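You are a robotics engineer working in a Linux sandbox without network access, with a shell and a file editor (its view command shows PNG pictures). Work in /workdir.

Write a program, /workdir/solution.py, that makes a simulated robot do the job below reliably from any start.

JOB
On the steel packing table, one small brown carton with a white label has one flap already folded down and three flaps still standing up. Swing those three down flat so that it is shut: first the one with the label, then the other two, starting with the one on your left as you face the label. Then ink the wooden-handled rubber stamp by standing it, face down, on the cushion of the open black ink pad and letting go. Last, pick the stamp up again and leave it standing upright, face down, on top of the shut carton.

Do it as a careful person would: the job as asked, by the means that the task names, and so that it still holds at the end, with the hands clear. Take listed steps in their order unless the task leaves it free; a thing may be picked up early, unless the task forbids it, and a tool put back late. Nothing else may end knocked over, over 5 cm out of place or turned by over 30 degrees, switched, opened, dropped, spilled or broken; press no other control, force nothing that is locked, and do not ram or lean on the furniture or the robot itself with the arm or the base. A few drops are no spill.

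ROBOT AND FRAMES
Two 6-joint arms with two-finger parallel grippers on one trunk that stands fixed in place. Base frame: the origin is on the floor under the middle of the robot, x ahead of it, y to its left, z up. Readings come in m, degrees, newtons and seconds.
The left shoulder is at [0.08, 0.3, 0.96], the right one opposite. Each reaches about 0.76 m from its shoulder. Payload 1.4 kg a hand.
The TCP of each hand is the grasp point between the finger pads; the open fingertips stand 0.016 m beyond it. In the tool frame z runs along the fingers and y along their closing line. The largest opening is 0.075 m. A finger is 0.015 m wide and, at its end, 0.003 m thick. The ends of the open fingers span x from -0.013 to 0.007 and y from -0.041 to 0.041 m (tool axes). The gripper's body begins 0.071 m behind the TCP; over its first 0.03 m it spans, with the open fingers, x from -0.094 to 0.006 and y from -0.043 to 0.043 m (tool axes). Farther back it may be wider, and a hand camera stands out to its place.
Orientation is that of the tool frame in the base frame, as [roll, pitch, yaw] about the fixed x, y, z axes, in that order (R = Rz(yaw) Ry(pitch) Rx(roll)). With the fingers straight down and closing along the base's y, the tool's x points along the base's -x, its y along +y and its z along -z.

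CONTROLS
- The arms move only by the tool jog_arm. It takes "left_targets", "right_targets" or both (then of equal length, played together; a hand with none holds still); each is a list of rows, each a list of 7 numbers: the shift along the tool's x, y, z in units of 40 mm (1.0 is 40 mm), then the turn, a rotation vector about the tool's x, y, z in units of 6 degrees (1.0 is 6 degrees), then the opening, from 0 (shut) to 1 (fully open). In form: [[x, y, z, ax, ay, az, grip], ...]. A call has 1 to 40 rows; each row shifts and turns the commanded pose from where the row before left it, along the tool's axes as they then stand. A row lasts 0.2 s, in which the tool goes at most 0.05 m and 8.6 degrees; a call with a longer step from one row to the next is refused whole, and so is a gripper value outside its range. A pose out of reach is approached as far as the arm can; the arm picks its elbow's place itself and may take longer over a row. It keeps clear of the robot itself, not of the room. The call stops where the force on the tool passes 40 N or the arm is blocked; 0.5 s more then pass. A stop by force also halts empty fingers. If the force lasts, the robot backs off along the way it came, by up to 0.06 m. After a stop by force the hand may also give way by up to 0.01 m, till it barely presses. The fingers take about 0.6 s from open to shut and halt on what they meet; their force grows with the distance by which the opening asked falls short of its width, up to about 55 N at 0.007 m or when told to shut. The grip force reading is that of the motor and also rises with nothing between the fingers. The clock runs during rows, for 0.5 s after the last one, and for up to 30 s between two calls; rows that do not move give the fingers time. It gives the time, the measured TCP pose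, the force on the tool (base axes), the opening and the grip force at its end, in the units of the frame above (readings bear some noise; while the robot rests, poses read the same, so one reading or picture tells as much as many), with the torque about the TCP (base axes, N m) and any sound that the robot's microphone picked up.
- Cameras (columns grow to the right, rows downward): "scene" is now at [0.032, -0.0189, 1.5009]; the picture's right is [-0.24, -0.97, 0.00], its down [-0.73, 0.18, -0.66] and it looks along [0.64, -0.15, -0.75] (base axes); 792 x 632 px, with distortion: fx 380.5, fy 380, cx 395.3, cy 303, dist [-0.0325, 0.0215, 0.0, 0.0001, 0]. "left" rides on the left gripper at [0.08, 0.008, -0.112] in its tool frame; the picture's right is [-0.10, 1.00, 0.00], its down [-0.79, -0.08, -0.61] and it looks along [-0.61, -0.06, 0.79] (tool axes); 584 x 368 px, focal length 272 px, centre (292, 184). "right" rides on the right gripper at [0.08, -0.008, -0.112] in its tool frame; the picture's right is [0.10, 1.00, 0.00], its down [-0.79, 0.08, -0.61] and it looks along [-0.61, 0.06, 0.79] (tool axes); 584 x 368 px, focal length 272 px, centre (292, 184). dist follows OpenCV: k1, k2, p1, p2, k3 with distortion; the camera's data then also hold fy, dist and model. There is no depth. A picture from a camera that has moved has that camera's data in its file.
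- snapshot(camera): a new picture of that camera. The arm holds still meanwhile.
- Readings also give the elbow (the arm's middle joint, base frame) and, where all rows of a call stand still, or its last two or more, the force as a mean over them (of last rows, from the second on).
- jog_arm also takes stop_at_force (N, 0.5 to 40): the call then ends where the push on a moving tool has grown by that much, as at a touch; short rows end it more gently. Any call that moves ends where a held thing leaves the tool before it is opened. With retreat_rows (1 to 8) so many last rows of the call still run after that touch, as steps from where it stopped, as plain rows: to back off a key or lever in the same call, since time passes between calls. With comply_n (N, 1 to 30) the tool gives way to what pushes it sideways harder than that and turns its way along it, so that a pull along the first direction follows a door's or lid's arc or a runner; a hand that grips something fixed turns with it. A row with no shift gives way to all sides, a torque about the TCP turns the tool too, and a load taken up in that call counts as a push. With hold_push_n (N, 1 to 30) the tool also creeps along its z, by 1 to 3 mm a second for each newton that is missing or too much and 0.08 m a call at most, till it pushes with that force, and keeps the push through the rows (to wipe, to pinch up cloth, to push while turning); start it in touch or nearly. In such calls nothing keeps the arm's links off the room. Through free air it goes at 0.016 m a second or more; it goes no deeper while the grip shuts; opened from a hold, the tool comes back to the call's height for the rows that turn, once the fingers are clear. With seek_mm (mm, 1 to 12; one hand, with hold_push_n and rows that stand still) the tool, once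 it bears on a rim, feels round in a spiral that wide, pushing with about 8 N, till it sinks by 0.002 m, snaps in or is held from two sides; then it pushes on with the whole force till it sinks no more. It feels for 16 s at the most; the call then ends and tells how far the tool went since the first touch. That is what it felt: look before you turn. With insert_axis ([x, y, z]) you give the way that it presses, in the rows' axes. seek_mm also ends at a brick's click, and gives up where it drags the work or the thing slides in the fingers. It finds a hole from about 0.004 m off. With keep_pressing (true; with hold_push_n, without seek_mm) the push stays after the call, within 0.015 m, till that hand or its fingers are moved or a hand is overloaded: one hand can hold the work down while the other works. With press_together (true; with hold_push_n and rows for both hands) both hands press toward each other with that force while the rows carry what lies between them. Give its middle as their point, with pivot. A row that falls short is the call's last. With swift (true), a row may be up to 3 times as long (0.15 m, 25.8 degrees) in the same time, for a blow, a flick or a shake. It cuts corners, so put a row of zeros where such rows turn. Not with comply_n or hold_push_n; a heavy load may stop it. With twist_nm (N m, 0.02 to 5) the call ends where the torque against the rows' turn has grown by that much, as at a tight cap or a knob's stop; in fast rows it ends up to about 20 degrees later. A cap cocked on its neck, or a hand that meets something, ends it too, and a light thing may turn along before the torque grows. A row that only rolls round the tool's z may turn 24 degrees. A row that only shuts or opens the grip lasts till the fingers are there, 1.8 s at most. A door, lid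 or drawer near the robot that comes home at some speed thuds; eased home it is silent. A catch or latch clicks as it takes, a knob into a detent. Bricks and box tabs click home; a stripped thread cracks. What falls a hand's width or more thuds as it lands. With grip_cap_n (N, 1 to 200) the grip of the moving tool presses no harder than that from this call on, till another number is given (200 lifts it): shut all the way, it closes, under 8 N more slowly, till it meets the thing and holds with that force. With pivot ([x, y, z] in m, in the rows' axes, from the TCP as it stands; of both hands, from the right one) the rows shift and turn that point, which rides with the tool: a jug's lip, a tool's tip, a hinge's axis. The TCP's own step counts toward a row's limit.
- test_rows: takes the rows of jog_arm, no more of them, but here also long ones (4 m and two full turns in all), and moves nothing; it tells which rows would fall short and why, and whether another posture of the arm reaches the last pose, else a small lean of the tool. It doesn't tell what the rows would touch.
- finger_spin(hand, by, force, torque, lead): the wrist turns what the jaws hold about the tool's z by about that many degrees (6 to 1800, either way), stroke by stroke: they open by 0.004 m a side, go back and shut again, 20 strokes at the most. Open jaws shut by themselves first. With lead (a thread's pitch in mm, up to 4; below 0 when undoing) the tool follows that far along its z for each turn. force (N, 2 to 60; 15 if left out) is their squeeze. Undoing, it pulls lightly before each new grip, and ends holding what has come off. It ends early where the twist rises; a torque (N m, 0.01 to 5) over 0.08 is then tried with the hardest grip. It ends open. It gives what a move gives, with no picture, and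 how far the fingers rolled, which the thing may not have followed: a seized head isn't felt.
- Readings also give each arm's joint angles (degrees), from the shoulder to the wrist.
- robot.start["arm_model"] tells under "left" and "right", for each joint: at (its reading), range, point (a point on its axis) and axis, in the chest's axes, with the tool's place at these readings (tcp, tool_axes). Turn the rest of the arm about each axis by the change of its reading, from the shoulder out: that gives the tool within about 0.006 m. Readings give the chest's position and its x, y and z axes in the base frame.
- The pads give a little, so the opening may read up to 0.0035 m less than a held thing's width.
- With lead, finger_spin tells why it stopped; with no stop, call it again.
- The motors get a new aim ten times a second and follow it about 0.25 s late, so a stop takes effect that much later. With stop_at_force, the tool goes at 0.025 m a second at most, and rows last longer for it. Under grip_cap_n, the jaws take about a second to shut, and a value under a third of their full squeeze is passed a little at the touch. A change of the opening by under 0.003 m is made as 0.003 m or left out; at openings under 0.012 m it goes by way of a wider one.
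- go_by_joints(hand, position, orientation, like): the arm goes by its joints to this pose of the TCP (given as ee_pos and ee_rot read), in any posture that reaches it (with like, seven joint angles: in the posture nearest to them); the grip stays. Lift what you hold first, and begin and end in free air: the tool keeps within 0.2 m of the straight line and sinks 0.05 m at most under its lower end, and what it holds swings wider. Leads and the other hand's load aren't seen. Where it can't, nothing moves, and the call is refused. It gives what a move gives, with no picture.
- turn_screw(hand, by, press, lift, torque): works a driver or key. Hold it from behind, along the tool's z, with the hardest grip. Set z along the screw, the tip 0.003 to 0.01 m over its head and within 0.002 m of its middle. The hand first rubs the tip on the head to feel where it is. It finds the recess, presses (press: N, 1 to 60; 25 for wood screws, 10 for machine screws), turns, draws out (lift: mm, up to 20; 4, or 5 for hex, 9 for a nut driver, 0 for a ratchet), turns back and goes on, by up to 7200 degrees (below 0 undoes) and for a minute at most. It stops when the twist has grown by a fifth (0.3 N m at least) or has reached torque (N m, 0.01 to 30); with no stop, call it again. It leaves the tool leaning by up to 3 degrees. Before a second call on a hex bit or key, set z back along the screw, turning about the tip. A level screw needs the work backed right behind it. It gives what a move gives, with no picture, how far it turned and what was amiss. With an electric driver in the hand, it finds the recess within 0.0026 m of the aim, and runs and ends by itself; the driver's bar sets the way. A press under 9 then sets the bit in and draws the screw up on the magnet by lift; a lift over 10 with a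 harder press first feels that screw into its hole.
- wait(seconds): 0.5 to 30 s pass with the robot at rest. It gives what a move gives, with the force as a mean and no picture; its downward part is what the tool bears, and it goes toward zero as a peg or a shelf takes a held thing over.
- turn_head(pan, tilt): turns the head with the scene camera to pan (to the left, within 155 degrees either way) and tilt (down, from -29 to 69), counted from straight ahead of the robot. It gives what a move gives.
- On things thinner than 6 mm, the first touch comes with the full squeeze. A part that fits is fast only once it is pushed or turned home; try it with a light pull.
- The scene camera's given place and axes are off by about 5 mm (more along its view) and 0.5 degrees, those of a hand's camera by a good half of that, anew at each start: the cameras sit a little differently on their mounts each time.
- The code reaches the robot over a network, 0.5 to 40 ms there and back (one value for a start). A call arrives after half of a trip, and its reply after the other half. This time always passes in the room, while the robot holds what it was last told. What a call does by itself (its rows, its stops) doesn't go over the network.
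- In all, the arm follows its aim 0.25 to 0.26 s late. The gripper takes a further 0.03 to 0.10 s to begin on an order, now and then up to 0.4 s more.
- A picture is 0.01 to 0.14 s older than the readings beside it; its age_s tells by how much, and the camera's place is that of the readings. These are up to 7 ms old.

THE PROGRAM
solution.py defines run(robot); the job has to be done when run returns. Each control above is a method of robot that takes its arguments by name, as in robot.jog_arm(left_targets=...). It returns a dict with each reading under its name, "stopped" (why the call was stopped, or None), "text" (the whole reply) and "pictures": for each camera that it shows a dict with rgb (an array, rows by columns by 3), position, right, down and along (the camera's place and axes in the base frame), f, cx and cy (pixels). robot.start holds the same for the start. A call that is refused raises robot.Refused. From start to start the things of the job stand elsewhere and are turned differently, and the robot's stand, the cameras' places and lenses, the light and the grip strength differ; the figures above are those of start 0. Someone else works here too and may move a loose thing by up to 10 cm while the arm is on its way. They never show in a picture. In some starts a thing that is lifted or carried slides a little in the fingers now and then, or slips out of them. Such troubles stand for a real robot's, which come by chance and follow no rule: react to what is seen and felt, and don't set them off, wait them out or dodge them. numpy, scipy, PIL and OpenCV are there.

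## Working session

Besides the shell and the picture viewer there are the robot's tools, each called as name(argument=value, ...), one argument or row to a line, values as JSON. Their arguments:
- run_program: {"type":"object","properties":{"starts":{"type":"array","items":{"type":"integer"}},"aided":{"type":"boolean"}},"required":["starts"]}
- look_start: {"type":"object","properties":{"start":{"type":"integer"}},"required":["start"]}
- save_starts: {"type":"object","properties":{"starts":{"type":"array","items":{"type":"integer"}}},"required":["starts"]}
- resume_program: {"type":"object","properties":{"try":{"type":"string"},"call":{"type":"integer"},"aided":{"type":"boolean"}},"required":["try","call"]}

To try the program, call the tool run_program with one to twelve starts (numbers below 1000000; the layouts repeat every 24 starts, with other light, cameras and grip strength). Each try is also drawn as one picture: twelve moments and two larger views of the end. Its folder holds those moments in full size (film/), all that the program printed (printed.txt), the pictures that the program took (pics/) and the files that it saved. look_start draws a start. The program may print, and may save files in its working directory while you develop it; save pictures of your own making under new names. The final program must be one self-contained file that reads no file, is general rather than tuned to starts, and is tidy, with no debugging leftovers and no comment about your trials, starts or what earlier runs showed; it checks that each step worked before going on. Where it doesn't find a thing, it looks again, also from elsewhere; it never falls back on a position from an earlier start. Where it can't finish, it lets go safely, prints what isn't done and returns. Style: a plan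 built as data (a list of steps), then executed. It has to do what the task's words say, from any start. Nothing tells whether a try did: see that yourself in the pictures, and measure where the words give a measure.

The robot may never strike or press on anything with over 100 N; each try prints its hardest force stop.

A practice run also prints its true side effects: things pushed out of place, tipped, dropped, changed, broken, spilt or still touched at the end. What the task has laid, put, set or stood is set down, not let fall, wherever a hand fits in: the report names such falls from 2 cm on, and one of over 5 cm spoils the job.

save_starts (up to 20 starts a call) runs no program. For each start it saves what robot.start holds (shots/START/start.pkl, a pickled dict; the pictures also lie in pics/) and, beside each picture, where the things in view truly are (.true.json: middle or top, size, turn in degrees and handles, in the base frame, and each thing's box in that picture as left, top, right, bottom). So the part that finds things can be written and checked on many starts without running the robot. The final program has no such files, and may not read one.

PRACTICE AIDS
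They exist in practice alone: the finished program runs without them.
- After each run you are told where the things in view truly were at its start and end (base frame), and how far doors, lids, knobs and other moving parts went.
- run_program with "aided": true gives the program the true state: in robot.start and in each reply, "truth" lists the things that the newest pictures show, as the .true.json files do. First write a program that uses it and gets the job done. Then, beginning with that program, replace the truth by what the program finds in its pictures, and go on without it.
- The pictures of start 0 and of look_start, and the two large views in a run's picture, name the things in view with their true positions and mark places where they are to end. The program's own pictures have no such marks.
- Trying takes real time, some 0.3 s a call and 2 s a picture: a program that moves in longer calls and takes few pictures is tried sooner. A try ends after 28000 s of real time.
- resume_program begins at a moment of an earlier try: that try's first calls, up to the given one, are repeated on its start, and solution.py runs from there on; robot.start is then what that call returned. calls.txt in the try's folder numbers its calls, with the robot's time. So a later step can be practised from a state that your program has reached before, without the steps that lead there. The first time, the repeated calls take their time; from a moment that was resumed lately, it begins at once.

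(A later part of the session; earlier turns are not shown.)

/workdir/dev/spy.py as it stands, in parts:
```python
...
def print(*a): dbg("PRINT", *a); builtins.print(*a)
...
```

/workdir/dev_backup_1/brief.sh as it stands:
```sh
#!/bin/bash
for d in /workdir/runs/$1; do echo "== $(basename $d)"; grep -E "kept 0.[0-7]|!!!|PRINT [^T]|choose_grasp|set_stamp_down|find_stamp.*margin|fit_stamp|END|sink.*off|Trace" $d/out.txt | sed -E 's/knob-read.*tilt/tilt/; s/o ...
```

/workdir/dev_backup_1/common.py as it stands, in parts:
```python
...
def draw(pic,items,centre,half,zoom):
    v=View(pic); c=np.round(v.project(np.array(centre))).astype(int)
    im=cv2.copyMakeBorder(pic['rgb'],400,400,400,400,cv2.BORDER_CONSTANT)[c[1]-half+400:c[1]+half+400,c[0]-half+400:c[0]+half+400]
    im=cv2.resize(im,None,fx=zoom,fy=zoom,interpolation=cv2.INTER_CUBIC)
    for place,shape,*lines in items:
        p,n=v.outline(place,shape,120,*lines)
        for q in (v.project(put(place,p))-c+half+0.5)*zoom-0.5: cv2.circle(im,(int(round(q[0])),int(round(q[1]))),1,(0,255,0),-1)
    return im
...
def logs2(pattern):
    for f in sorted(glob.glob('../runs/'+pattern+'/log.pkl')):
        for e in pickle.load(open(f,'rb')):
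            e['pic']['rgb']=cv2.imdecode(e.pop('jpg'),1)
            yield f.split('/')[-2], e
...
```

```bash
cd /workdir/dev && cat e_job.py
```

```text
# ---------------------------------------------------------------- the job

HEAD_POSES = [(5, 48), (22, 53), (-15, 53), (5, 40)]        # pan and tilt, in degrees
SKID = 0.005                                                # how far a low hand slides outward as it presses
CLEAR_HEIGHT = 1.08                                         # of a hand over the carton


class Job:
    """What is known of the table, and the deeds and checks of which the plan is made."""

    def __init__(self, robot):
        self.robot = robot
        self.arms = [Arm(robot, side) for side in SIDES]
        self.head = None
        self.overview = None            # the scene view in which the things were last found
        self.carton = self.pad = self.stamp = None
        self.unshut = list(FLAPS)
        self.upright = list(FLAPS)      # the flaps that have not been touched
        self.doubted = []               # places at which a hand's camera found no stamp
        self.alarms = []                # places from which something seemed to have gone
        self.carrier = None             # the arm that holds the stamp
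        self.hold = None                # how it holds it
        self.pickup = None              # its pose when it had lifted it
        self.spots = []                 # free places on the table
        self.slit_seen = False

    # Looking

    def scene(self):
        view = View(self.robot.snapshot(camera="scene")["pictures"]["scene"])
        for arm in self.arms:
            view = view.without(arm.place, hand_shape(arm.opening), arm.balls())
        return view if self.carrier is None else view.without(balls=stamp_balls(self.load(), 0.014))

    def load(self):
        """The place of the held stamp."""
        return held_stamp(self.hold, make_pose(self.carrier.point, *self.carrier.aim[3:]))

    def without_stamp(self, view):
        standing = self.stamp is not None and self.carrier is None
        return view.without(balls=stamp_balls(self.stamp, 0.008)) if standing else view

    def locate(self, everything):
        """Find the things in a new overview; the name of the first that is missing, or None."""
        view = self.overview = self.scene()
        carton = find_carton(view, self.upright, self.carton)
        if carton is None:
            return "carton"
        self.carton = carton
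        if not everything:
            return None
        beside = view.without(carton, carton_shape([]))
        pad = find_pad(self.without_stamp(beside), self.pad)
        if pad is None:
            return "ink pad"
        self.pad = pad
        if self.carrier is None:
            stamp = find_stamp(view, carton, pad, self.stamp, self.doubted)
            if stamp is None:
                return "stamp"
            self.stamp = stamp
        self.spots = bare_spots(beside, carton, pad)
        return None

    def survey(self, everything):
        """Find the carton, or everything, turning the head to look again if need be."""
        for head in HEAD_POSES:
            if head != self.head:
                self.robot.turn_head(pan=head[0], tilt=head[1])
                self.head = head
            missing = self.locate(everything)
            if missing is None:
                return
        raise Trouble(f"the {missing} is not to be seen")

    def watch(self, everything):
        """Make sure that the things still stand where the overview showed them."""
        view = self.scene()
        things = [("carton", view, self.carton, carton_shape(self.upright), brown_edge)]
        if everything:
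            view = view.without(self.carton, carton_shape(self.upright))
            things.append(("ink pad", self.without_stamp(view), self.pad, PAD_SHAPE, black_edge))
            if self.carrier is None:
                things.append(("stamp", view, self.stamp, STAMP_SHAPE, brown_edge))
        for name, view, place, *looks in things:
            false_alarm = any(np.linalg.norm(place[:3] - other[:3]) < 0.005 for other in self.alarms)
            if not false_alarm and view.kept(self.overview, place, *looks) < 0.7:
                self.alarms.append(place)
                raise Trouble(f"the {name} seems to have moved")

    # Going about

    def blocks(self, with_stamp=True):
        blocks = [TABLE, carton_block(self.carton)] + [flap_block(self.carton, name) for name in self.upright]
        if self.pad is not None:
            blocks.append(pad_block(self.pad))
        if with_stamp and self.stamp is not None and self.carrier is None:
            blocks.append(stamp_block(self.stamp))
        return blocks

    def clear_view(self):
        for arm in self.arms:
            arm.move([make_pose([*arm.aim[:2], max(arm.aim[2], 0.92)], *arm.aim[3:]),
                      arm.reaching(arm.bearing(arm.aim), 0.26, 1.0, 15 * DEG)])
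            arm.move([arm.rest])

    def carton_is_found(self):
        self.survey(False)
        return True

    def withdraw(self):
        """Bring the empty hands to rest, and one with the stamp back to where it took it."""
        if self.carrier is not None and self.carrier.opening < 0.018:
            self.stamp = level(*self.load()[:2], TABLE_Z, 0.0)
            self.carrier.load, self.carrier = [], None
        for arm in self.arms:
            goal = self.pickup if arm is self.carrier else arm.rest
            if self.carton is not None and np.linalg.norm(arm.aim - goal) > 0.05:
                arm.travel(goal, self.blocks())

    # The flaps

    def sight_carton(self, arm):
        """Learn from the hand's camera where the hand is beside the open carton."""
        seen, match = arm.look().fit_about(arm.point, self.carton, carton_shape(self.upright), brown_edge,
                                           (16, 10, 6, 3.5, 2))
        shift = put(self.carton, (arm.point - seen[:3]) @ axes_of(seen)) - arm.point
        if match < 0.38 or np.linalg.norm(shift) > 0.045:
            return False
        for other in self.arms:
            other.correct(shift if other is arm else shift * [0.7, 0.7, 0.0])
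        return True

    def finger_angle(self, arm, name):
        """The angle at which the fingertips would hold a flap."""
        tip = (put(arm.place, FINGERTIP) - self.carton[:3]) @ axes_of(self.carton) - on_flap(name, 0.0, 0.0, 0.0)
        return np.arctan2(-tip @ FLAPS[name]["out"], tip[2])

    def fold(self, name):
        """Swing a flap down with the tips of the shut fingers."""
        self.survey(False)
        arm, push = choose_push(self.arms, self.carton, name, self.unshut)
        start = push_start(self.carton, name, *push)
        arm.grip = 0.0
        arm.travel(start, self.blocks() + [flap_block(self.carton, name)], lambda: self.watch(False))
        sighted = len(self.upright) == len(FLAPS) and self.sight_carton(arm)
        arm.settle(start[:3], 0.004)
        end = (75 if name != "label" else 78 if sighted else 60) * DEG
        self.upright = [other for other in self.upright if other != name]
        try:
            arm.move([push_pose(self.carton, name, angle, *push) for angle in np.linspace(-40 * DEG, end, 12)], 0.01)
            if name == "label":
                self.level_label_flap(arm, (100 if sighted else 112) * DEG)
            else:
                arm.sink(push_pose(self.carton, name, 90 * DEG, *push)[2] - 0.025)
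        finally:
            arm.move([make_pose([*arm.aim[:2], CLEAR_HEIGHT], *arm.aim[3:])], 0.015)

    def level_label_flap(self, arm, farthest):
        """Nothing stops this flap, so it is eased down till it is seen to lie level."""
        while True:
            self.slit_seen = slit_shows(arm.look(), self.carton, (-0.06, 0.06), 0.03) >= 0.85
            self.scene()
            if self.slit_seen or self.finger_angle(arm, "label") > farthest or arm.point[2] - arm.aim[2] > 0.03:
                return
            arm.move([shifted(arm.aim, -0.003 * UP)], 0.003)

    def flap_is_shut(self, name):
        self.survey(False)
        slit = slit_shows(self.overview, self.carton, (0.015, 0.05) if name == "left" else (-0.05, -0.015), 0.007)
        if name == "label":
            shut = self.slit_seen or slit > 0.7
        else:
            shut = slit < 0.5 and side_flap_angle(self.overview, self.carton, name) >= 83 * DEG
        if shut:
            self.unshut.remove(name)
        return shut

    # The stamp

    def sight_stamp(self, arm, stamp):
        """The stamp as the hand's camera sees it near that place, and its match."""
        return arm.look().fit_about(knob_of(stamp), stamp, STAMP_SHAPE, brown_edge, (10, 6, 3.5, 2, 1.3),
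                                    (3.5 if stands(stamp) else 7) * DEG)

    def line_up(self, arm, grasp):
        """Bring the open fingers round the knob, looking after each move; the stamp as it was last seen."""
        for distance in (STAND_OFF, 0.03) + 5 * (0.0,):
            point = backed_off(grasp, distance)[:3]
            arm.move([shifted(arm.aim, point - arm.point)], 0.01)
            arm.settle(point, 0.003, 2)
            seen, match = self.sight_stamp(arm, self.stamp)
            shift = knob_of(self.stamp) - knob_of(seen)
            if match < 0.38 or np.linalg.norm(shift) > 0.035:
                self.doubted.append(self.stamp)
                raise Trouble("the stamp is not where it was seen")
            arm.correct(shift)
            if distance == 0 and (np.abs((point - arm.point) @ arm.axes) < (0.004, 0.004, 0.006)).all():
                return moved(seen, shift)
        raise Trouble("the fingers do not get round the knob")

    def take_stamp(self, arm, azimuth, tilt):
        """Take the stamp by its knob and lift it."""
        grasp = grasp_pose(self.stamp, azimuth, tilt)
        opening = arm.grip = 1.0 if stands(self.stamp) else LOW_OPENING / 0.075
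        arm.travel(backed_off(grasp, STAND_OFF), self.blocks(), lambda: self.watch(True))
        try:
            seen = self.line_up(arm, grasp)
            arm.set_grip(0.0, grip_cap_n=25)
            arm.set_grip(0.0)
            if not 0.02 < arm.opening < 0.038:
                raise Trouble("the fingers missed the knob")
        except Trouble:
            arm.set_grip(opening)
            arm.move([backed_off(grasp, STAND_OFF)], 0.015)
            raise
        if stands(self.stamp):
            seen = level(*self.stamp[:3], seen[3])
        hold = hold_of(seen, make_pose(arm.point, azimuth, tilt))
        self.carrier, self.hold = arm, hold._replace(knob=hold.knob * [1, 0, 1])
        arm.load = [(*((centre - arm.point) @ tool_axes(azimuth, tilt)), radius)
                    for *centre, radius in stamp_balls(self.load())]
        self.pickup = shifted(grasp, 0.045 * UP)
        arm.move([shifted(arm.aim, 0.045 * UP)], 0.01)
        arm.settle(self.pickup[:3], 0.008)

    def set_stamp_down(self, pose):
        """Bring the hand to the pose, lower it till the stamp rests, and let go."""
        arm, hover = self.carrier, shifted(pose, HOVER * UP)
        place = held_stamp(self.hold, pose)
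        foot = foot_of(place)
        low = foot[2] < CARTON_TOP - 0.01
        arm.travel(hover, self.blocks(), lambda: self.watch(low))
        arm.settle(hover[:3], 0.003)
        arm.move([shifted(arm.aim, -0.012 * UP)], 0.005)
        if not arm.sink(pose[2] - 0.03, (pose[:3] - low * SKID * heading(arm.bearing(pose)))[:2]):
            arm.move([hover], 0.01)
            raise Trouble("the stamp found nothing to rest on")
        place = moved(place, (arm.point - pose[:3]) * [1, 1, 0])
        self.stamp = level(*foot_of(place), pose[3] + self.hold.twist) if stands(place) else place
        self.carrier, arm.load = None, []
        arm.set_grip(1.0 if stands(place) else LOW_OPENING / 0.075)
        arm.move([backed_off(arm.aim, STAND_OFF)], 0.015)

    def move_stamp(self, goals_at):
        """Stand the stamp at one of the goals that `goals_at` gives for the things as they are found.

        Where that cannot be done in one go, it is put on a free spot from which it can."""
        self.survey(True)
        blocks = self.blocks(with_stamp=False)
        spots = sorted(self.spots, key=lambda spot: min(abs(arm.radius(spot) - 0.43) for arm in self.arms)
                       + 0.3 * np.linalg.norm(spot - self.stamp[:3]))
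        goals = goals_at() + spot_goals(spots[:20])
        if self.carrier is None:
            if stands(self.stamp):
                grasp = choose_grasp(self.arms, self.stamp, goals, blocks)
            else:
                grasp = choose_low_grasp(self.arms, self.stamp, RAISING_WAYS + SHIFTING_WAYS, blocks)
            if grasp is None:
                raise Trouble("no hand can take the stamp")
            self.take_stamp(*grasp)
        pose = choose_release(self.carrier, self.hold, goals, blocks)
        if pose is None:
            pose = choose_laying(self.carrier, self.hold, spots, blocks)
        if pose is None:
            raise Trouble("the hand has no place for the stamp")
        self.set_stamp_down(pose)

    def ink_stamp(self):
        self.move_stamp(lambda: cushion_goals(self.pad))

    def stamp_is_on_cushion(self):
        self.survey(True)
        return stands(self.stamp) and cushion_margin(self.pad, self.stamp) >= 0.001

    def stamp_carton(self):
        self.move_stamp(lambda: carton_goals(self.carton))

    def stamp_is_on_carton(self):
        self.survey(True)
        face = put(self.stamp, slab(FACE_HALF, 0.0, 0.0))
        return (stands(self.stamp) and self.stamp[2] > CARTON_TOP - 0.01
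                and all(lies_over(corner, self.carton, CARTON_HALF) for corner in face))


Step = namedtuple("Step", "title deed check details", defaults=[()])

PLAN = [
    Step("bring the arms out of the view", Job.clear_view, Job.carton_is_found),
    Step("shut the flap with the label", Job.fold, Job.flap_is_shut, ("label",)),
    Step("shut the left flap", Job.fold, Job.flap_is_shut, ("left",)),
    Step("shut the right flap", Job.fold, Job.flap_is_shut, ("right",)),
    Step("stand the stamp on the ink pad's cushion", Job.ink_stamp, Job.stamp_is_on_cushion),
    Step("stand the stamp on the carton", Job.stamp_carton, Job.stamp_is_on_carton),
]
ATTEMPTS = 8


def carry_out(job, step):
    """Do a step till its check holds; False if it does not after all attempts."""
    for _ in range(ATTEMPTS):
        try:
            try:
                step.deed(job, *step.details)
            finally:
                job.withdraw()
            if step.check(job, *step.details):
                return True
            print(f"{step.title}: the check fails")
        except (Trouble, job.robot.Refused) as trouble:
            print(f"{step.title}: {trouble}")
    return False


def run(robot):
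    job = Job(robot)
    for number, step in enumerate(PLAN):
        if not carry_out(job, step):
            print("Not done:", "; ".join(step.title for step in PLAN[number:]))
            return
    print("The carton is shut and the inked stamp stands on it.")
```

```bash
cd /workdir/dev && cat spy.py build.sh brief.sh common.py ed.py; ls /workdir /workdir/dev
```

```text
# ======== dev wrapper
import pickle, builtins, sys, time, traceback
LOG = []
OUT = open("out.txt", "w")
def dbg(*a): builtins.print(*a, file=OUT, flush=True)
def print(*a): dbg("PRINT", *a); builtins.print(*a)
T = {}; J = {}
def mm(v): return (np.asarray(v) * 1000).round().astype(int)
def t_carton():
    b = T.get('printed parcel carton'); return b and level(*b['centre'][:2], 0.8, (b['yaw'] + 90) * DEG)
def t_stamp():
    t = T.get('rubber stamp'); return t and level(*t['centre'][:2], t['centre'][2] - 0.039, t['yaw'] * DEG)
def say_stamp(r):
    if r is None: return "NONE"
    t = T.get('rubber stamp'); mid = put(r, 0.039 * UP)
    return "%s %s mid %s" % ("stands" if stands(r) else "LIES", np.round(r[3:] / DEG), mid.round(3)) + (" err %s true yaw %s tilt %s" % (mm(mid - t['centre']), t['yaw'], t.get('tilt')) if t else "")
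def t_pad():
    if 'ink pad/top' in T: t = T['ink pad/top']; return level(*t['top'][:2], 0.8, t['yaw'] * DEG)
    if 'ink pad' in T:
        t = T['ink pad']; y = t['yaw'] * DEG; c = np.array(t['centre']) - 0.036 * heading(y + np.pi / 2); return level(*c[:2], 0.8, y)
def t_flaps(): return [T.get("printed parcel carton %s flap" % n, {}).get("now") for n in ("front", "left", "right")]
def err(p, t, period=2 * np.pi):
    if p is None: return "NONE"
    if t is None: return str(p.round(3))
    return "%s %.0f" % (mm(p[:3] - t[:3]), wrap(p[3] - t[3], period) / DEG)
def callers():
    f = sys._getframe(2); o = []
    while f and len(o) < 6:
        if f.f_code.co_name not in ("<lambda>", "w", "call", "scene", "look", "carry_out", "run", "real_run", "job"): o.append(f.f_code.co_name)
        f = f.f_back
    return o
class Spy:
    def __init__(self, robot):
        self.r = robot; self.start = robot.start; self.last = robot.start; self.Refused = robot.Refused; self.n = 0; self.take(robot.start)
    def take(self, r):
        for t in r.get("truth", []):
            k = t["name"] + ("/top" if "top" in t else ""); old = T.get(k)
            if old and k in ("rubber stamp", "ink pad", "printed parcel carton"):
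                d = np.array(t["centre"]) - old["centre"]
                if np.linalg.norm(d) > 0.012 and not (k == "rubber stamp" and J.get("job") and J["job"].carrier):
                    dbg("  !!! moved", k, mm(d), "yaw", old["yaw"], t["yaw"], "tilt", t.get("tilt"), "call", self.n)
            T[k] = t
        if "time_s" in r: self.last = r
        if "out of reach" in r.get("text", ""): dbg("  !!! short call", self.n, [l for l in r["text"].split("\n") if "out of reach" in l])
        if r.get("stopped"): dbg("  !!! stopped call", self.n, r["stopped"], "|", r["text"][:300].replace("\n", " "))
        return r
    def __getattr__(self, n):
        def call(**k):
            r = getattr(self.r, n)(**k); self.n += 1; self.take(r)
            if n == "snapshot":
                job = J.get("job"); who = callers()
                LOG.append(dict(label=who[0], who=who, call=self.n, cam=k["camera"], jpg=cv2.imencode(".png", r["pictures"][k["camera"]]["rgb"])[1],
                                pic={a: b for a, b in r["pictures"][k["camera"]].items() if a != "rgb"}, truth=dict(T),
                                read={a: v for a, v in self.last.items() if a not in ("pictures", "truth", "text", "arm_model")},
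                                state=job and dict(carton=job.carton, pad=job.pad, stamp=job.stamp, upright=list(job.upright), hold=job.hold and tuple(job.hold), carrier=job.carrier and job.carrier.side,
                                                   arms=[dict(offset=a.offset, aim=a.aim, shift=a.camera_shift) for a in job.arms])))
            return r
        return call
def after(owner, name, say):
    f = owner[name] if isinstance(owner, dict) else getattr(owner, name)
    def w(*a, **k):
        t0 = time.time(); r = f(*a, **k)
        try: s = say(r, *a, **k)
        except Exception as e: s = "dbg error %r" % e
        if s: dbg("  [%d]" % J["spy"].n, name, s, *(["(%.0fs)" % (time.time() - t0)] if time.time() - t0 > 3 else []))
        return r
    if isinstance(owner, dict): owner[name] = w
    else: setattr(owner, name, w)
G = globals()
def rel(arm):
    t = T.get("rubber stamp")
    if not t: return "open %.4f lag %s" % (arm.opening, mm(arm.point - arm.aim[:3]))
    return "knob-read(tool) %s yaw %.0f tilt %s open %.4f lag %s" % (mm((put(t_stamp(), KNOB_Z * UP) - arm.point + arm.offset) @ arm.axes), t["yaw"], t.get("tilt"), arm.opening, mm(arm.point - arm.aim[:3]))
def t_margin():
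    return "true margin %.0f" % (1000 * cushion_margin(t_pad(), t_stamp())) if T else ""
after(G, "best_of", lambda r, fits, least, last=None: "%s" % sorted([round(float(f[1]), 2) for f in fits])[::-1][:4])
after(G, "find_carton", lambda r, *a: err(r, t_carton()) + " flaps %s" % t_flaps())
after(G, "find_pad", lambda r, *a: err(r, t_pad()))
FITS = []
after(G, "fit_stamp", lambda r, *a: FITS.append("%s%.2f" % ("" if stands(r[0]) else "L", r[1])))
def fits_said():
    s = sorted(FITS, key=lambda f: -float(f.lstrip("L"))); n = len(FITS); FITS.clear(); return " n=%d " % n + " ".join(s[:6])
after(G, "find_stamp", lambda r, v, c, pad, *a: say_stamp(r) + fits_said() + (" margin %.0f " % (1000 * cushion_margin(pad, r)) + t_margin() if r is not None and .81 < r[2] < .9 else ""))
after(G, "choose_low_grasp", lambda r, arms, s, ways, b: len(ways) > 9 and (r and "%s skew %.0f tilt %.0f" % (r[0].side, (r[1] - r[0].bearing(s)) / DEG, r[2] / DEG) or "NONE"))
after(G, "choose_laying", lambda r, a, *b: "NONE" if r is None else "%s skew %.0f" % (r[:3].round(3), a.polar(r)[4] / DEG))
after(G, "choose_push", lambda r, a, c, n, s: "%s %s %s %s" % (n, r[0].side, mm(r[1][0]), np.round(np.array(r[1][1:]) / DEG)))
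after(G, "choose_grasp", lambda r, a, s, *b: r and "%s skew %.0f tilt %.0f" % (r[0].side, (r[1] - r[0].bearing(s)) / DEG, r[2] / DEG))
after(G, "choose_release", lambda r, a, h, g, b: "NONE lean %.0f" % (h.lean / DEG) if r is None else "%s skew %.0f tilt %.0f lean %.0f twist %.0f knob %s" % (r[:3].round(3), a.polar(r)[4] / DEG, r[4] / DEG, h.lean / DEG, h.twist / DEG, mm(h.knob)))
after(G, "slit_shows", lambda r, v, c, span, d: "%.2f %s %s" % (r, span, t_flaps()) + (" finger %s" % [round(J["job"].finger_angle(a, "label") / DEG) for a in J["job"].arms if np.linalg.norm(a.aim - a.rest) > .1] if d > .02 else ""))
after(G, "side_flap_angle", lambda r, *a: "%.0f" % (r / DEG))
after(View, "kept", lambda r, v, e, p, s, edge: r < 0.9 and "%.2f %s" % (r, "pad" if s is PAD_SHAPE else "stamp" if s is STAMP_SHAPE else "carton"))
after(View, "fit_about", lambda r, v, p, g, s, *a: "m %.2f shift %s turn %s" % (r[1], mm(put(r[0], (p - g[:3]) @ axes_of(g)) - p), np.round(Rotation.from_matrix(axes_of(r[0]) @ axes_of(g).T).as_rotvec() / DEG)))
after(Job, "line_up", lambda r, j, a, g: "offset %s miss %s" % (mm(a.offset), mm((g[:3] - a.point) @ a.axes)))
after(Arm, "set_grip", lambda r, a, g, **k: not k and "%s %s" % (g, rel(a)))
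def touch_pics(a):
    job = J["job"]; seen, m = job.sight_stamp(a, job.load()); h = hold_of(seen, make_pose(a.point, *a.aim[3:]))
    return "INHAND m %.2f dknob %s dtwist %.0f dlean %.0f " % (m, mm(h.knob - job.hold.knob), wrap(h.twist - job.hold.twist) / DEG, (h.lean - job.hold.lean) / DEG)
after(Arm, "sink", lambda r, a, f, spot=None: (touch_pics(a) + "off %s " % mm(a.point[:2] - spot) if a.load else "") + "%s z %.3f %s" % (r, a.point[2], t_flaps() if not a.load else rel(a) + " " + t_margin()))
after(Job, "take_stamp", lambda r, j, a, *b: rel(a))
after(Job, "set_stamp_down", lambda r, j, *b: say_stamp(j.stamp) + " " + (t_margin() if .81 < j.stamp[2] < .9 else ""))
DROPS = []
real_travel = Arm.travel
def dropping_travel(arm, goal, blocks, watch=lambda: None):
    job = J["job"]
    if arm.load and DROPS and (goal[2] > 1.0) == DROPS[0] and not np.allclose(goal, job.pickup):
        DROPS.pop(0)
        rng = np.random.default_rng(int(abs(job.carton[1]) * 1e6))
        path = fill_in(sum(arm.route(goal, blocks), [arm.aim]), 0.02); k = int(rng.uniform(0.15, 0.95) * (len(path) - 3))
        rows = path[:k + 1]; arm.move(rows, 0.021)
        dbg("  DEV DROP at", arm.point.round(3))
        arm.grip = 1.0; arm.move(path[k + 1:k + 4], 0.021); arm.set_grip(0.0)
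        raise Trouble("dev drop")
    return real_travel(arm, goal, blocks, watch)
Arm.travel = dropping_travel
real_run = run
def run(robot):
    J["spy"] = Spy(robot); t0 = time.time()
    init = Job.__init__
    def w(self, r): init(self, r); J["job"] = self
    Job.__init__ = w
    try: real_run(J["spy"])
    except Exception: dbg(traceback.format_exc()); raise
    finally:
        dbg("END", t_flaps(), T and (T["rubber stamp"]["centre"], T["rubber stamp"]["tilt"]), "calls", J["spy"].n, "real %.0f s" % (time.time() - t0))
        pickle.dump(LOG, open("log.pkl", "wb"))
#!/bin/bash
cd /workdir/dev
cat a_head.py b_vision.py b2_find.py c_arm.py d_geom.py e_job.py > ../solution.py
[ "$1" = dev ] && cat spy.py >> ../solution.py
python -c "compile(open('../solution.py').read(),'s','exec')" && wc -l ../solution.py
#!/bin/bash
for d in /workdir/runs/$1; do echo "== $(basename $d)"; grep -E "${2:-kept 0.[0-7]|!!!|PRINT [^T]|choose_(grasp|low|lay|rel)|find_stamp|END|sink.*off|Trace|line_up|Error}" $d/out.txt | sed -E 's/knob-read.*tilt/tilt/; s/ \([0-9]+s\)//; s/true margin -[0-9]{3}//; s/^ +//; s/ +/ /g; s/lag \[[^]]*\]//; s/choose_//; s/find_stamp/F/' | cut -c1-170 ; done
import pickle, json, time, glob, sys
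from mont import montage
exec(open('a_head.py').read()); exec(open('b_vision.py').read()); exec(open('b2_find.py').read()); exec(open('c_arm.py').read()); exec(open('d_geom.py').read())
def logs(pattern='../runs/00[45]_start*/log.pkl'):
    for f in sorted(glob.glob(pattern)):
        for e in pickle.load(open(f,'rb')):
            yield f.split('/')[-2], e
def tr_carton(T):
    b=T['printed parcel carton']; return level(*b['centre'][:2],0.8,(b['yaw']+90)*DEG)
def tr_stamp(T):
    t=T['rubber stamp']; return level(*t['centre'][:2],t['centre'][2]-0.039,t['yaw']*DEG)
def tr_pad(T):
    if 'ink pad/top' in T: t=T['ink pad/top']; return level(*t['top'][:2],0.8,t['yaw']*DEG)
    t=T['ink pad']; y=t['yaw']*DEG; c=np.array(t['centre'])-0.036*heading(y+np.pi/2); return level(*c[:2],0.8,y)
def tr_flaps(T): return [T["printed parcel carton %s flap" % n]["now"] for n in ("front", "left", "right", "back")]
def shots():
    for d in sorted(glob.glob('../shots/*'),key=lambda d:int(d.split('/')[-1])):
        st=pickle.load(open(d+'/start.pkl','rb')); T={}
        for c in ['scene','left','right']:
            for t in json.load(open(f'{d}/pics/000_{c}.true.json'))['things']: T[t['name']+('/top' if 'top' in t else '')]=t
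        yield int(d.split('/')[-1]), st, T
def draw(pic,items,centre,half,zoom):
    v=View(pic); c=np.round(v.project(np.array(centre))).astype(int)
    im=cv2.copyMakeBorder(pic['rgb'],400,400,400,400,cv2.BORDER_CONSTANT)[c[1]-half+400:c[1]+half+400,c[0]-half+400:c[0]+half+400]
    im=cv2.resize(im,None,fx=zoom,fy=zoom,interpolation=cv2.INTER_CUBIC)
    for place,shape,*lines in items:
        p,n=v.outline(place,shape,120,*lines)
        for q in (v.project(put(place,p))-c+half+0.5)*zoom-0.5: cv2.circle(im,(int(round(q[0])),int(round(q[1]))),1,(0,255,0),-1)
    return im
def hand_place(r,s): return np.r_[r[s+'_ee_pos'],np.array(r[s+'_ee_rot'])[::-1]*DEG]
_cal={}
def calib(run,side):
    k=(int(run.split('start')[1]),side)
    if k not in _cal:
        S=pickle.load(open('../shots/%d/start.pkl'%k[0],'rb')); v=View(S['pictures'][side]); h=hand_place(S,side)
        p,m=v.fit(h,[.004,.004,.004,0,0,0],hand_shape(0.075)[:4],black_edge,(5,3,2,1.3),tries=1)
        _cal[k]=axes_of(h).T@(h[:3]-p[:3]); print('   calib',k,round(m,2),(_cal[k]*1000).round(1))
    return _cal[k]
def hand_view(run,e):
    v=View(e['pic']); s=e['cam']; h=hand_place(e['read'],s)
    v.place+=axes_of(h)@calib(run,s); return v.without(h,hand_shape(e['read'][s+'_grip_width'])),h
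def overlay(pic,v,items):
    im=pic['rgb'].copy()
    for place,shape,*lines in items:
        p,n=v.outline(place,shape,300,*lines)
        for q in v.project(put(place,p)): cv2.circle(im,(int(round(q[0])),int(round(q[1]))),1,(0,255,0),-1)
    return im
class FakeRobot:
    def __init__(self,S): self.start=S
def arms_for(run,read):
    S=pickle.load(open('../shots/%d/start.pkl'%(int(run.split('start')[1])%24),'rb'))
    A=make_arms(S)
    for a in A: a.note(read)
    return A
def scene_view(run,e):
    v=View(e['pic']); A=arms_for(run,e['read'])
    for a in A: v=v.without(a.place,hand_shape(a.opening),a.balls())
    return v,A

def make_arms(S):
    keep=Arm.view_of; Arm.view_of=lambda *a:None
    A=[Arm(FakeRobot(S),s) for s in SIDES]; Arm.view_of=keep
    return A

def logs2(pattern):
    for f in sorted(glob.glob('../runs/'+pattern+'/log.pkl')):
        for e in pickle.load(open(f,'rb')):
            e['pic']['rgb']=cv2.imdecode(e.pop('jpg'),1)
            yield f.split('/')[-2], e
def state_arms(run,e):
    A=arms_for(run,e['read'])
    for a,s in zip(A,e['state']['arms']):
        a.offset=s['offset']; a.aim=s['aim']; a.camera_shift=s['shift']; a.camera_match=1; a.note(e['read'])
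    return A
def view2(run,e):
    A=state_arms(run,e)
    if e['cam']=='scene':
        v=View(e['pic'])
        for a in A: v=v.without(a.place,hand_shape(a.opening),a.balls())
        return v,A
    a=A[SIDES.index(e['cam'])]; return a.view_of(e['pic']),A
def edit(f,*pairs):
    s=open(f).read()
    for old,new in pairs:
        if isinstance(old,tuple): old=s[s.index(old[0]):s.index(old[1],s.index(old[0])) if old[1] else None]
        assert old in s, old
        s=s.replace(old,new)
    open(f,'w').write(s)
/workdir:
dev
dev_backup_1
pics
runs
shots
show.py
solution.py
start0

/workdir/dev:
a_head.py
b2_find.py
b_vision.py
body.pkl
brief.sh
build.sh
c_arm.py
common.py
d_geom.py
e_job.py
ed.py
exp1.py
exp2.py
exp3.py
exp4.py
kin.py
m1.py
m10.py
m11.py
m12.py
m13.py
m14.py
m15.py
m16.py
m2.py
m3.py
m4.py
m5.py
m6.py
m7.py
m8.py
m9.py
mont.py
spy.py
t_body.py
t_body2.py
t_c.py
t_hand.py
t_hc.py
t_held.py
t_hp.py
t_kept.py
t_kin.py
t_l.py
t_pad.py
t_plan.py
t_push.py
t_sb.py
t_scene.py
t_shape.py
t_spots.py
t_start.py
```

```bash
cd /workdir/dev && ./brief.sh '015_start2' | head -60; ./brief.sh '015_start12' | head -70; ./brief.sh '015_start0' | head -70; ls ../runs/015_start0 ../runs/015_start0/film
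```

```text
== 015_start2
[81] F stands [41. 0. 0.] mid [0.574 0.109 0.839] err [-17 -9 0] true yaw -137.0 tilt 0 n=6 0.58 0.44 0.44 0.40 0.40 0.33
[81] grasp left skew -25 tilt 60
[89] line_up offset [-24 -9 7] miss [ 0 1 -4]
[93] release [0.737 0.252 0.869] skew -5 tilt 65 lean 60 twist 90 knob [-5 0 -9]
[110] sink INHAND m 0.49 dknob [-3 -1 4] dtwist -1 dlean 6 off [3 0] True z 0.869 tilt 8 open 0.0289  true margin 9
[115] F stands [72. 0. 0.] mid [0.731 0.246 0.853] err [-18 -10 0] true yaw -102.0 tilt 0 n=3 0.57 0.56 0.31 margin 9 true margin 11
[116] F stands [74. 0. 0.] mid [0.73 0.245 0.853] err [-19 -11 0] true yaw -102.0 tilt 0 n=6 0.57 0.57 0.43 0.31 0.17 0.17 margin 9 true margin 11
[116] grasp left skew 0 tilt 65
[118] kept 0.66 stamp
PRINT stand the stamp on the carton: the stamp seems to have moved
[120] F stands [77. 0. 0.] mid [0.729 0.246 0.853] err [-20 -10 0] true yaw -102.0 tilt 0 n=6 0.57 0.57 0.43 0.31 0.17 0.16 margin 10 true margin 11
[120] grasp left skew 0 tilt 65
[130] line_up offset [-31 -14 8] miss [-1 3 -3]
[134] release [5.930e-01 1.000e-03 1.055e+00] skew 0 tilt 65 lean 65 twist 82 knob [-7 0 -8]
PRINT stand the stamp on the carton: dev drop
[140] F LIES [ 7. 106. 0.] mid [0.839 0.067 0.823] err [ 288 -153 7] true yaw -116.0 tilt 89 n=30 L0.45 0.44 0.44 L0.43 L0.43 L0.42 margin -141 
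[140] low_grasp NONE
PRINT stand the stamp on the carton: no hand can take the stamp
[141] F LIES [ 8. 106. 0.] mid [0.843 0.068 0.823] err [ 292 -152 7] true yaw -116.0 tilt 89 n=30 L0.45 L0.45 L0.44 0.44 0.44 0.44 margin -141 
[141] low_grasp NONE
PRINT stand the stamp on the carton: no hand can take the stamp
[142] F LIES [ 8. 106. 0.] mid [0.843 0.068 0.823] err [ 292 -152 7] true yaw -116.0 tilt 89 n=31 L0.46 L0.46 L0.46 0.44 0.44 0.43 margin -141 
[142] low_grasp NONE
PRINT stand the stamp on the carton: no hand can take the stamp
[143] F LIES [ 8. 106. 0.] mid [0.841 0.068 0.823] err [ 290 -152 7] true yaw -116.0 tilt 89 n=31 L0.46 L0.45 0.44 0.43 0.43 L0.43 margin -141 
[143] low_grasp NONE
PRINT stand the stamp on the carton: no hand can take the stamp
[144] F LIES [ 8. 106. 0.] mid [0.843 0.068 0.823] err [ 292 -152 7] true yaw -116.0 tilt 89 n=31 L0.46 L0.45 0.44 0.44 0.43 0.43 margin -141 
[144] low_grasp NONE
PRINT stand the stamp on the carton: no hand can take the stamp
[145] F LIES [ 8. 106. 0.] mid [0.841 0.068 0.823] err [ 290 -152 7] true yaw -116.0 tilt 89 n=30 L0.45 L0.45 0.44 0.43 L0.43 0.43 margin -142 
[145] low_grasp NONE
PRINT stand the stamp on the carton: no hand can take the stamp
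PRINT Not done: stand the stamp on the carton
END [92.5, 90.2, 88.2] ([0.551, 0.22, 0.816], 89) calls 145 real 970 s
== 015_start12
[98] F stands [-0. 0. 0.] mid [0.475 0.291 0.839] err [ 8 -3 0] true yaw -6.0 tilt 0 n=6 0.51 0.42 0.35 0.28 0.28 0.27
[98] grasp left skew 5 tilt 40
[108] line_up offset [-2 -3 6] miss [ 0 -1 2]
[111] release [0.635 0.175 0.871] skew -20 tilt 40 lean 40 twist -7 knob [-4 0 -3]
[127] sink INHAND m 0.56 dknob [-2 0 5] dtwist 0 dlean 0 off [ 3 -1] True z 0.872 tilt 1 open 0.0288  true margin 5
[131] F stands [142. 0. 0.] mid [0.639 0.182 0.853] err [ 9 -1 0] true yaw -42.0 tilt 0 n=5 0.56 0.55 0.39 0.34 0.18 margin 7 true margin 5
[132] F stands [142. 0. 0.] mid [0.639 0.182 0.853] err [ 9 -1 0] true yaw -42.0 tilt 0 n=6 0.56 0.56 0.34 0.34 0.19 0.17 margin 8 true margin 5
[132] grasp left skew 0 tilt 60
[142] line_up offset [-1 5 2] miss [-1 0 -1]
[146] release [0.601 0.039 1.057] skew -0 tilt 60 lean 60 twist 151 knob [-6 0 -6]
PRINT stand the stamp on the carton: dev drop
[152] F stands [4. 0. 0.] mid [0.478 0.365 0.839] err [-193 227 11] true yaw -170.0 tilt 124 n=29 0.42 L0.38 L0.36 0.35 L0.35 L0.33
[152] grasp left skew 0 tilt 55
[154] kept 0.69 stamp
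PRINT stand the stamp on the carton: the stamp seems to have moved
[156] F stands [5. 0. 0.] mid [0.478 0.365 0.839] err [-193 227 11] true yaw -170.0 tilt 124 n=29 0.42 0.41 0.41 L0.38 0.35 L0.35
[156] grasp left skew 0 tilt 55
PRINT stand the stamp on the carton: the stamp is not where it was seen
[168] F stands [4. 0. 0.] mid [0.478 0.365 0.839] err [-193 227 11] true yaw -170.0 tilt 124 n=31 0.42 0.42 0.42 L0.39 L0.38 L0.36
[168] grasp left skew 0 tilt 55
PRINT stand the stamp on the carton: the stamp is not where it was seen
[181] F stands [5. 0. 0.] mid [0.478 0.365 0.839] err [-193 227 11] true yaw -170.0 tilt 124 n=28 0.42 0.42 0.42 L0.38 L0.35 0.34
[181] grasp left skew 0 tilt 55
PRINT stand the stamp on the carton: the stamp is not where it was seen
[194] F stands [3. 0. 0.] mid [0.477 0.365 0.839] err [-194 227 11] true yaw -170.0 tilt 124 n=29 0.42 0.42 0.42 L0.38 L0.35 0.34
[194] grasp left skew 0 tilt 55
PRINT stand the stamp on the carton: the stamp is not where it was seen
[205] F stands [5. 0. 0.] mid [0.478 0.365 0.839] err [-193 227 11] true yaw -170.0 tilt 124 n=31 0.42 0.41 0.41 L0.38 L0.36 0.35
[205] grasp left skew 0 tilt 55
PRINT stand the stamp on the carton: the stamp is not where it was seen
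[216] F stands [5. 0. 0.] mid [0.478 0.365 0.839] err [-193 227 11] true yaw -170.0 tilt 124 n=29 0.41 0.41 0.41 L0.38 L0.36 0.34
[216] grasp left skew 0 tilt 55
PRINT stand the stamp on the carton: the stamp is not where it was seen
PRINT Not done: stand the stamp on the carton
END [93.4, 90.2, 88.2] ([0.671, 0.138, 0.828], 124) calls 228 real 1019 s
== 015_start0
[80] F stands [157. 0. 0.] mid [ 0.405 -0.128 0.839] err [ -5 -10 0] true yaw -29.0 tilt 0 n=18 0.47 0.42 L0.41 0.38 0.38 L0.38
[80] grasp left skew -60 tilt 50
[92] line_up offset [ -2 -10 1] miss [3 3 0]
[96] release [ 0.564 -0.05 0.87 ] skew 35 tilt 50 lean 50 twist -96 knob [-3 0 -5]
[114] sink INHAND m 0.53 dknob [-7 -1 4] dtwist -2 dlean 6 off [2 1] True z 0.867 tilt 2 open 0.0292  true margin 5
[119] F stands [83. 0. 0.] mid [ 0.555 -0.049 0.853] err [ -3 -11 0] true yaw 83.0 tilt 0 n=4 0.65 0.65 0.29 0.21 margin 5 true margin 6
[120] F stands [83. 0. 0.] mid [ 0.555 -0.049 0.853] err [ -3 -11 0] true yaw 83.0 tilt 0 n=5 0.65 0.65 0.30 0.21 0.18 margin 5 true margin 6
[120] grasp right skew 0 tilt 40
[130] line_up offset [ -5 -19 -3] miss [ 2 0 -2]
[134] release [ 0.517 -0.251 1.059] skew -0 tilt 40 lean 40 twist 54 knob [-1 0 -7]
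PRINT stand the stamp on the carton: dev drop
[140] F LIES [268. 0. 90.] mid [ 0.461 -0.058 0.816] err [ -3 -11 0] true yaw 89.0 tilt 89 n=30 L0.50 L0.50 0.42 L0.41 L0.40 0.38 margin -39 true margin -90
[140] low_grasp right skew -30 tilt 50
[153] line_up offset [ -8 -14 -4] miss [ 0 -1 2]
[157] release [ 0.386 -0.148 0.865] skew 90 tilt -35 lean -40 twist -92 knob [0 0 2]
[178] sink INHAND m 0.51 dknob [-6 -1 6] dtwist 2 dlean 2 off [ 1 -1] True z 0.857 tilt 4 open 0.0299  
[184] F stands [18. 0. 0.] mid [ 0.39 -0.149 0.839] err [ -4 -11 0] true yaw -155.0 tilt 0 n=29 0.43 0.43 0.43 0.42 L0.40 L0.39
PRINT stand the stamp on the carton: the check fails
[185] F stands [18. 0. 0.] mid [ 0.39 -0.149 0.839] err [ -4 -11 0] true yaw -155.0 tilt 0 n=29 0.43 0.43 0.43 0.42 L0.40 0.38
[185] grasp right skew -50 tilt 45
PRINT stand the stamp on the carton: the stamp is not where it was seen
[201] F stands [18. 0. 0.] mid [ 0.39 -0.149 0.839] err [ -4 -11 0] true yaw -155.0 tilt 0 n=29 0.44 0.44 0.43 0.42 L0.40 0.38
[201] grasp right skew -50 tilt 45
PRINT stand the stamp on the carton: the stamp is not where it was seen
[212] F stands [4. 0. 0.] mid [0.365 0.077 0.839] err [-29 215 0] true yaw -155.0 tilt 0 n=29 0.43 0.43 0.43 0.42 L0.40 0.38
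[212] grasp right skew 0 tilt 40
PRINT stand the stamp on the carton: the stamp is not where it was seen
[224] F stands [19. 0. 0.] mid [ 0.39 -0.149 0.839] err [ -4 -11 0] true yaw -155.0 tilt 0 n=31 0.43 0.42 0.42 0.42 L0.41 L0.41
[224] grasp right skew -50 tilt 45
PRINT stand the stamp on the carton: the stamp is not where it was seen
[239] F stands [3. 0. 0.] mid [0.365 0.077 0.839] err [-29 215 0] true yaw -155.0 tilt 0 n=31 0.42 0.42 0.41 0.41 0.41 L0.40
[239] grasp right skew 0 tilt 40
PRINT stand the stamp on the carton: the stamp is not where it was seen
[250] F stands [3. 0. 0.] mid [0.365 0.077 0.839] err [-29 215 0] true yaw -155.0 tilt 0 n=31 0.42 0.42 0.42 0.41 L0.40 L0.40
[250] grasp right skew 0 tilt 40
[252] kept 0.68 carton
PRINT stand the stamp on the carton: the carton seems to have moved
PRINT Not done: stand the stamp on the carton
END [91.7, 90.1, 88.1] ([0.394, -0.138, 0.839], 0) calls 253 real 1155 s
../runs/015_start0:
calls.txt
film
film.png
log.pkl
out.txt
pics
printed.txt
solution.py

../runs/015_start0/film:
00_0s.png
01_43s.png
02_99s.png
03_192s.png
04_289s.png
05_353s.png
06_447s.png
07_502s.png
08_600s.png
09_654s.png
10_670s.png
11_711s.png
```

```bash
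cd /workdir/dev && cat mont.py; cat > m17.py <<'EOF'
from common import *
ims=[]
for run,call in (('015_start2',140),('015_start12',152),('015_start0',184)):
    for r,e in logs2(run):
        if e['call']==call:
            ims.append(e['pic']['rgb'])
            t=e['truth']['rubber stamp']; print(r,t)
            ims.append(draw(e['pic'],[],t['centre'],79,4)[:632,:632])
rows=[np.hstack(ims[i:i+2]) for i in (0,2,4)]
for i,r in enumerate(rows): cv2.imwrite('../pics/f%d.png'%i,r[...,::-1])
EOF
python m17.py
```

```text
import numpy as np, cv2
def montage(ims, cols, path, labels=None):
    h=max(i.shape[0] for i in ims); w=max(i.shape[1] for i in ims)
    rows=(len(ims)+cols-1)//cols
    M=np.zeros((rows*h,cols*w,3),np.uint8)
    for k,i in enumerate(ims):
        i=np.ascontiguousarray(i).copy()
        if labels: cv2.putText(i,str(labels[k]),(3,14),0,0.45,(255,0,0),1)
        M[k//cols*h:k//cols*h+i.shape[0],k%cols*w:k%cols*w+i.shape[1]]=i
    cv2.imwrite(path,M[...,::-1])
015_start2 {'name': 'rubber stamp', 'centre': [0.551, 0.22, 0.816], 'size': [0.062, 0.032, 0.078], 'yaw': -116.0, 'tilt': 89, 'foot_top_z': [0.799, 0.832], 'handles': [[0.57, 0.211, 0.816]]}
015_start12 {'name': 'rubber stamp', 'centre': [0.671, 0.138, 0.828], 'size': [0.062, 0.032, 0.078], 'yaw': -170.0, 'tilt': 124, 'foot_top_z': [0.78, 0.877], 'handles': [[0.689, 0.138, 0.816]]}
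015_start0 {'name': 'rubber stamp', 'centre': [0.394, -0.138, 0.839], 'size': [0.062, 0.032, 0.078], 'yaw': -155.0, 'tilt': 0, 'foot_top_z': [0.8, 0.878], 'handles': [[0.394, -0.138, 0.861]]}
```

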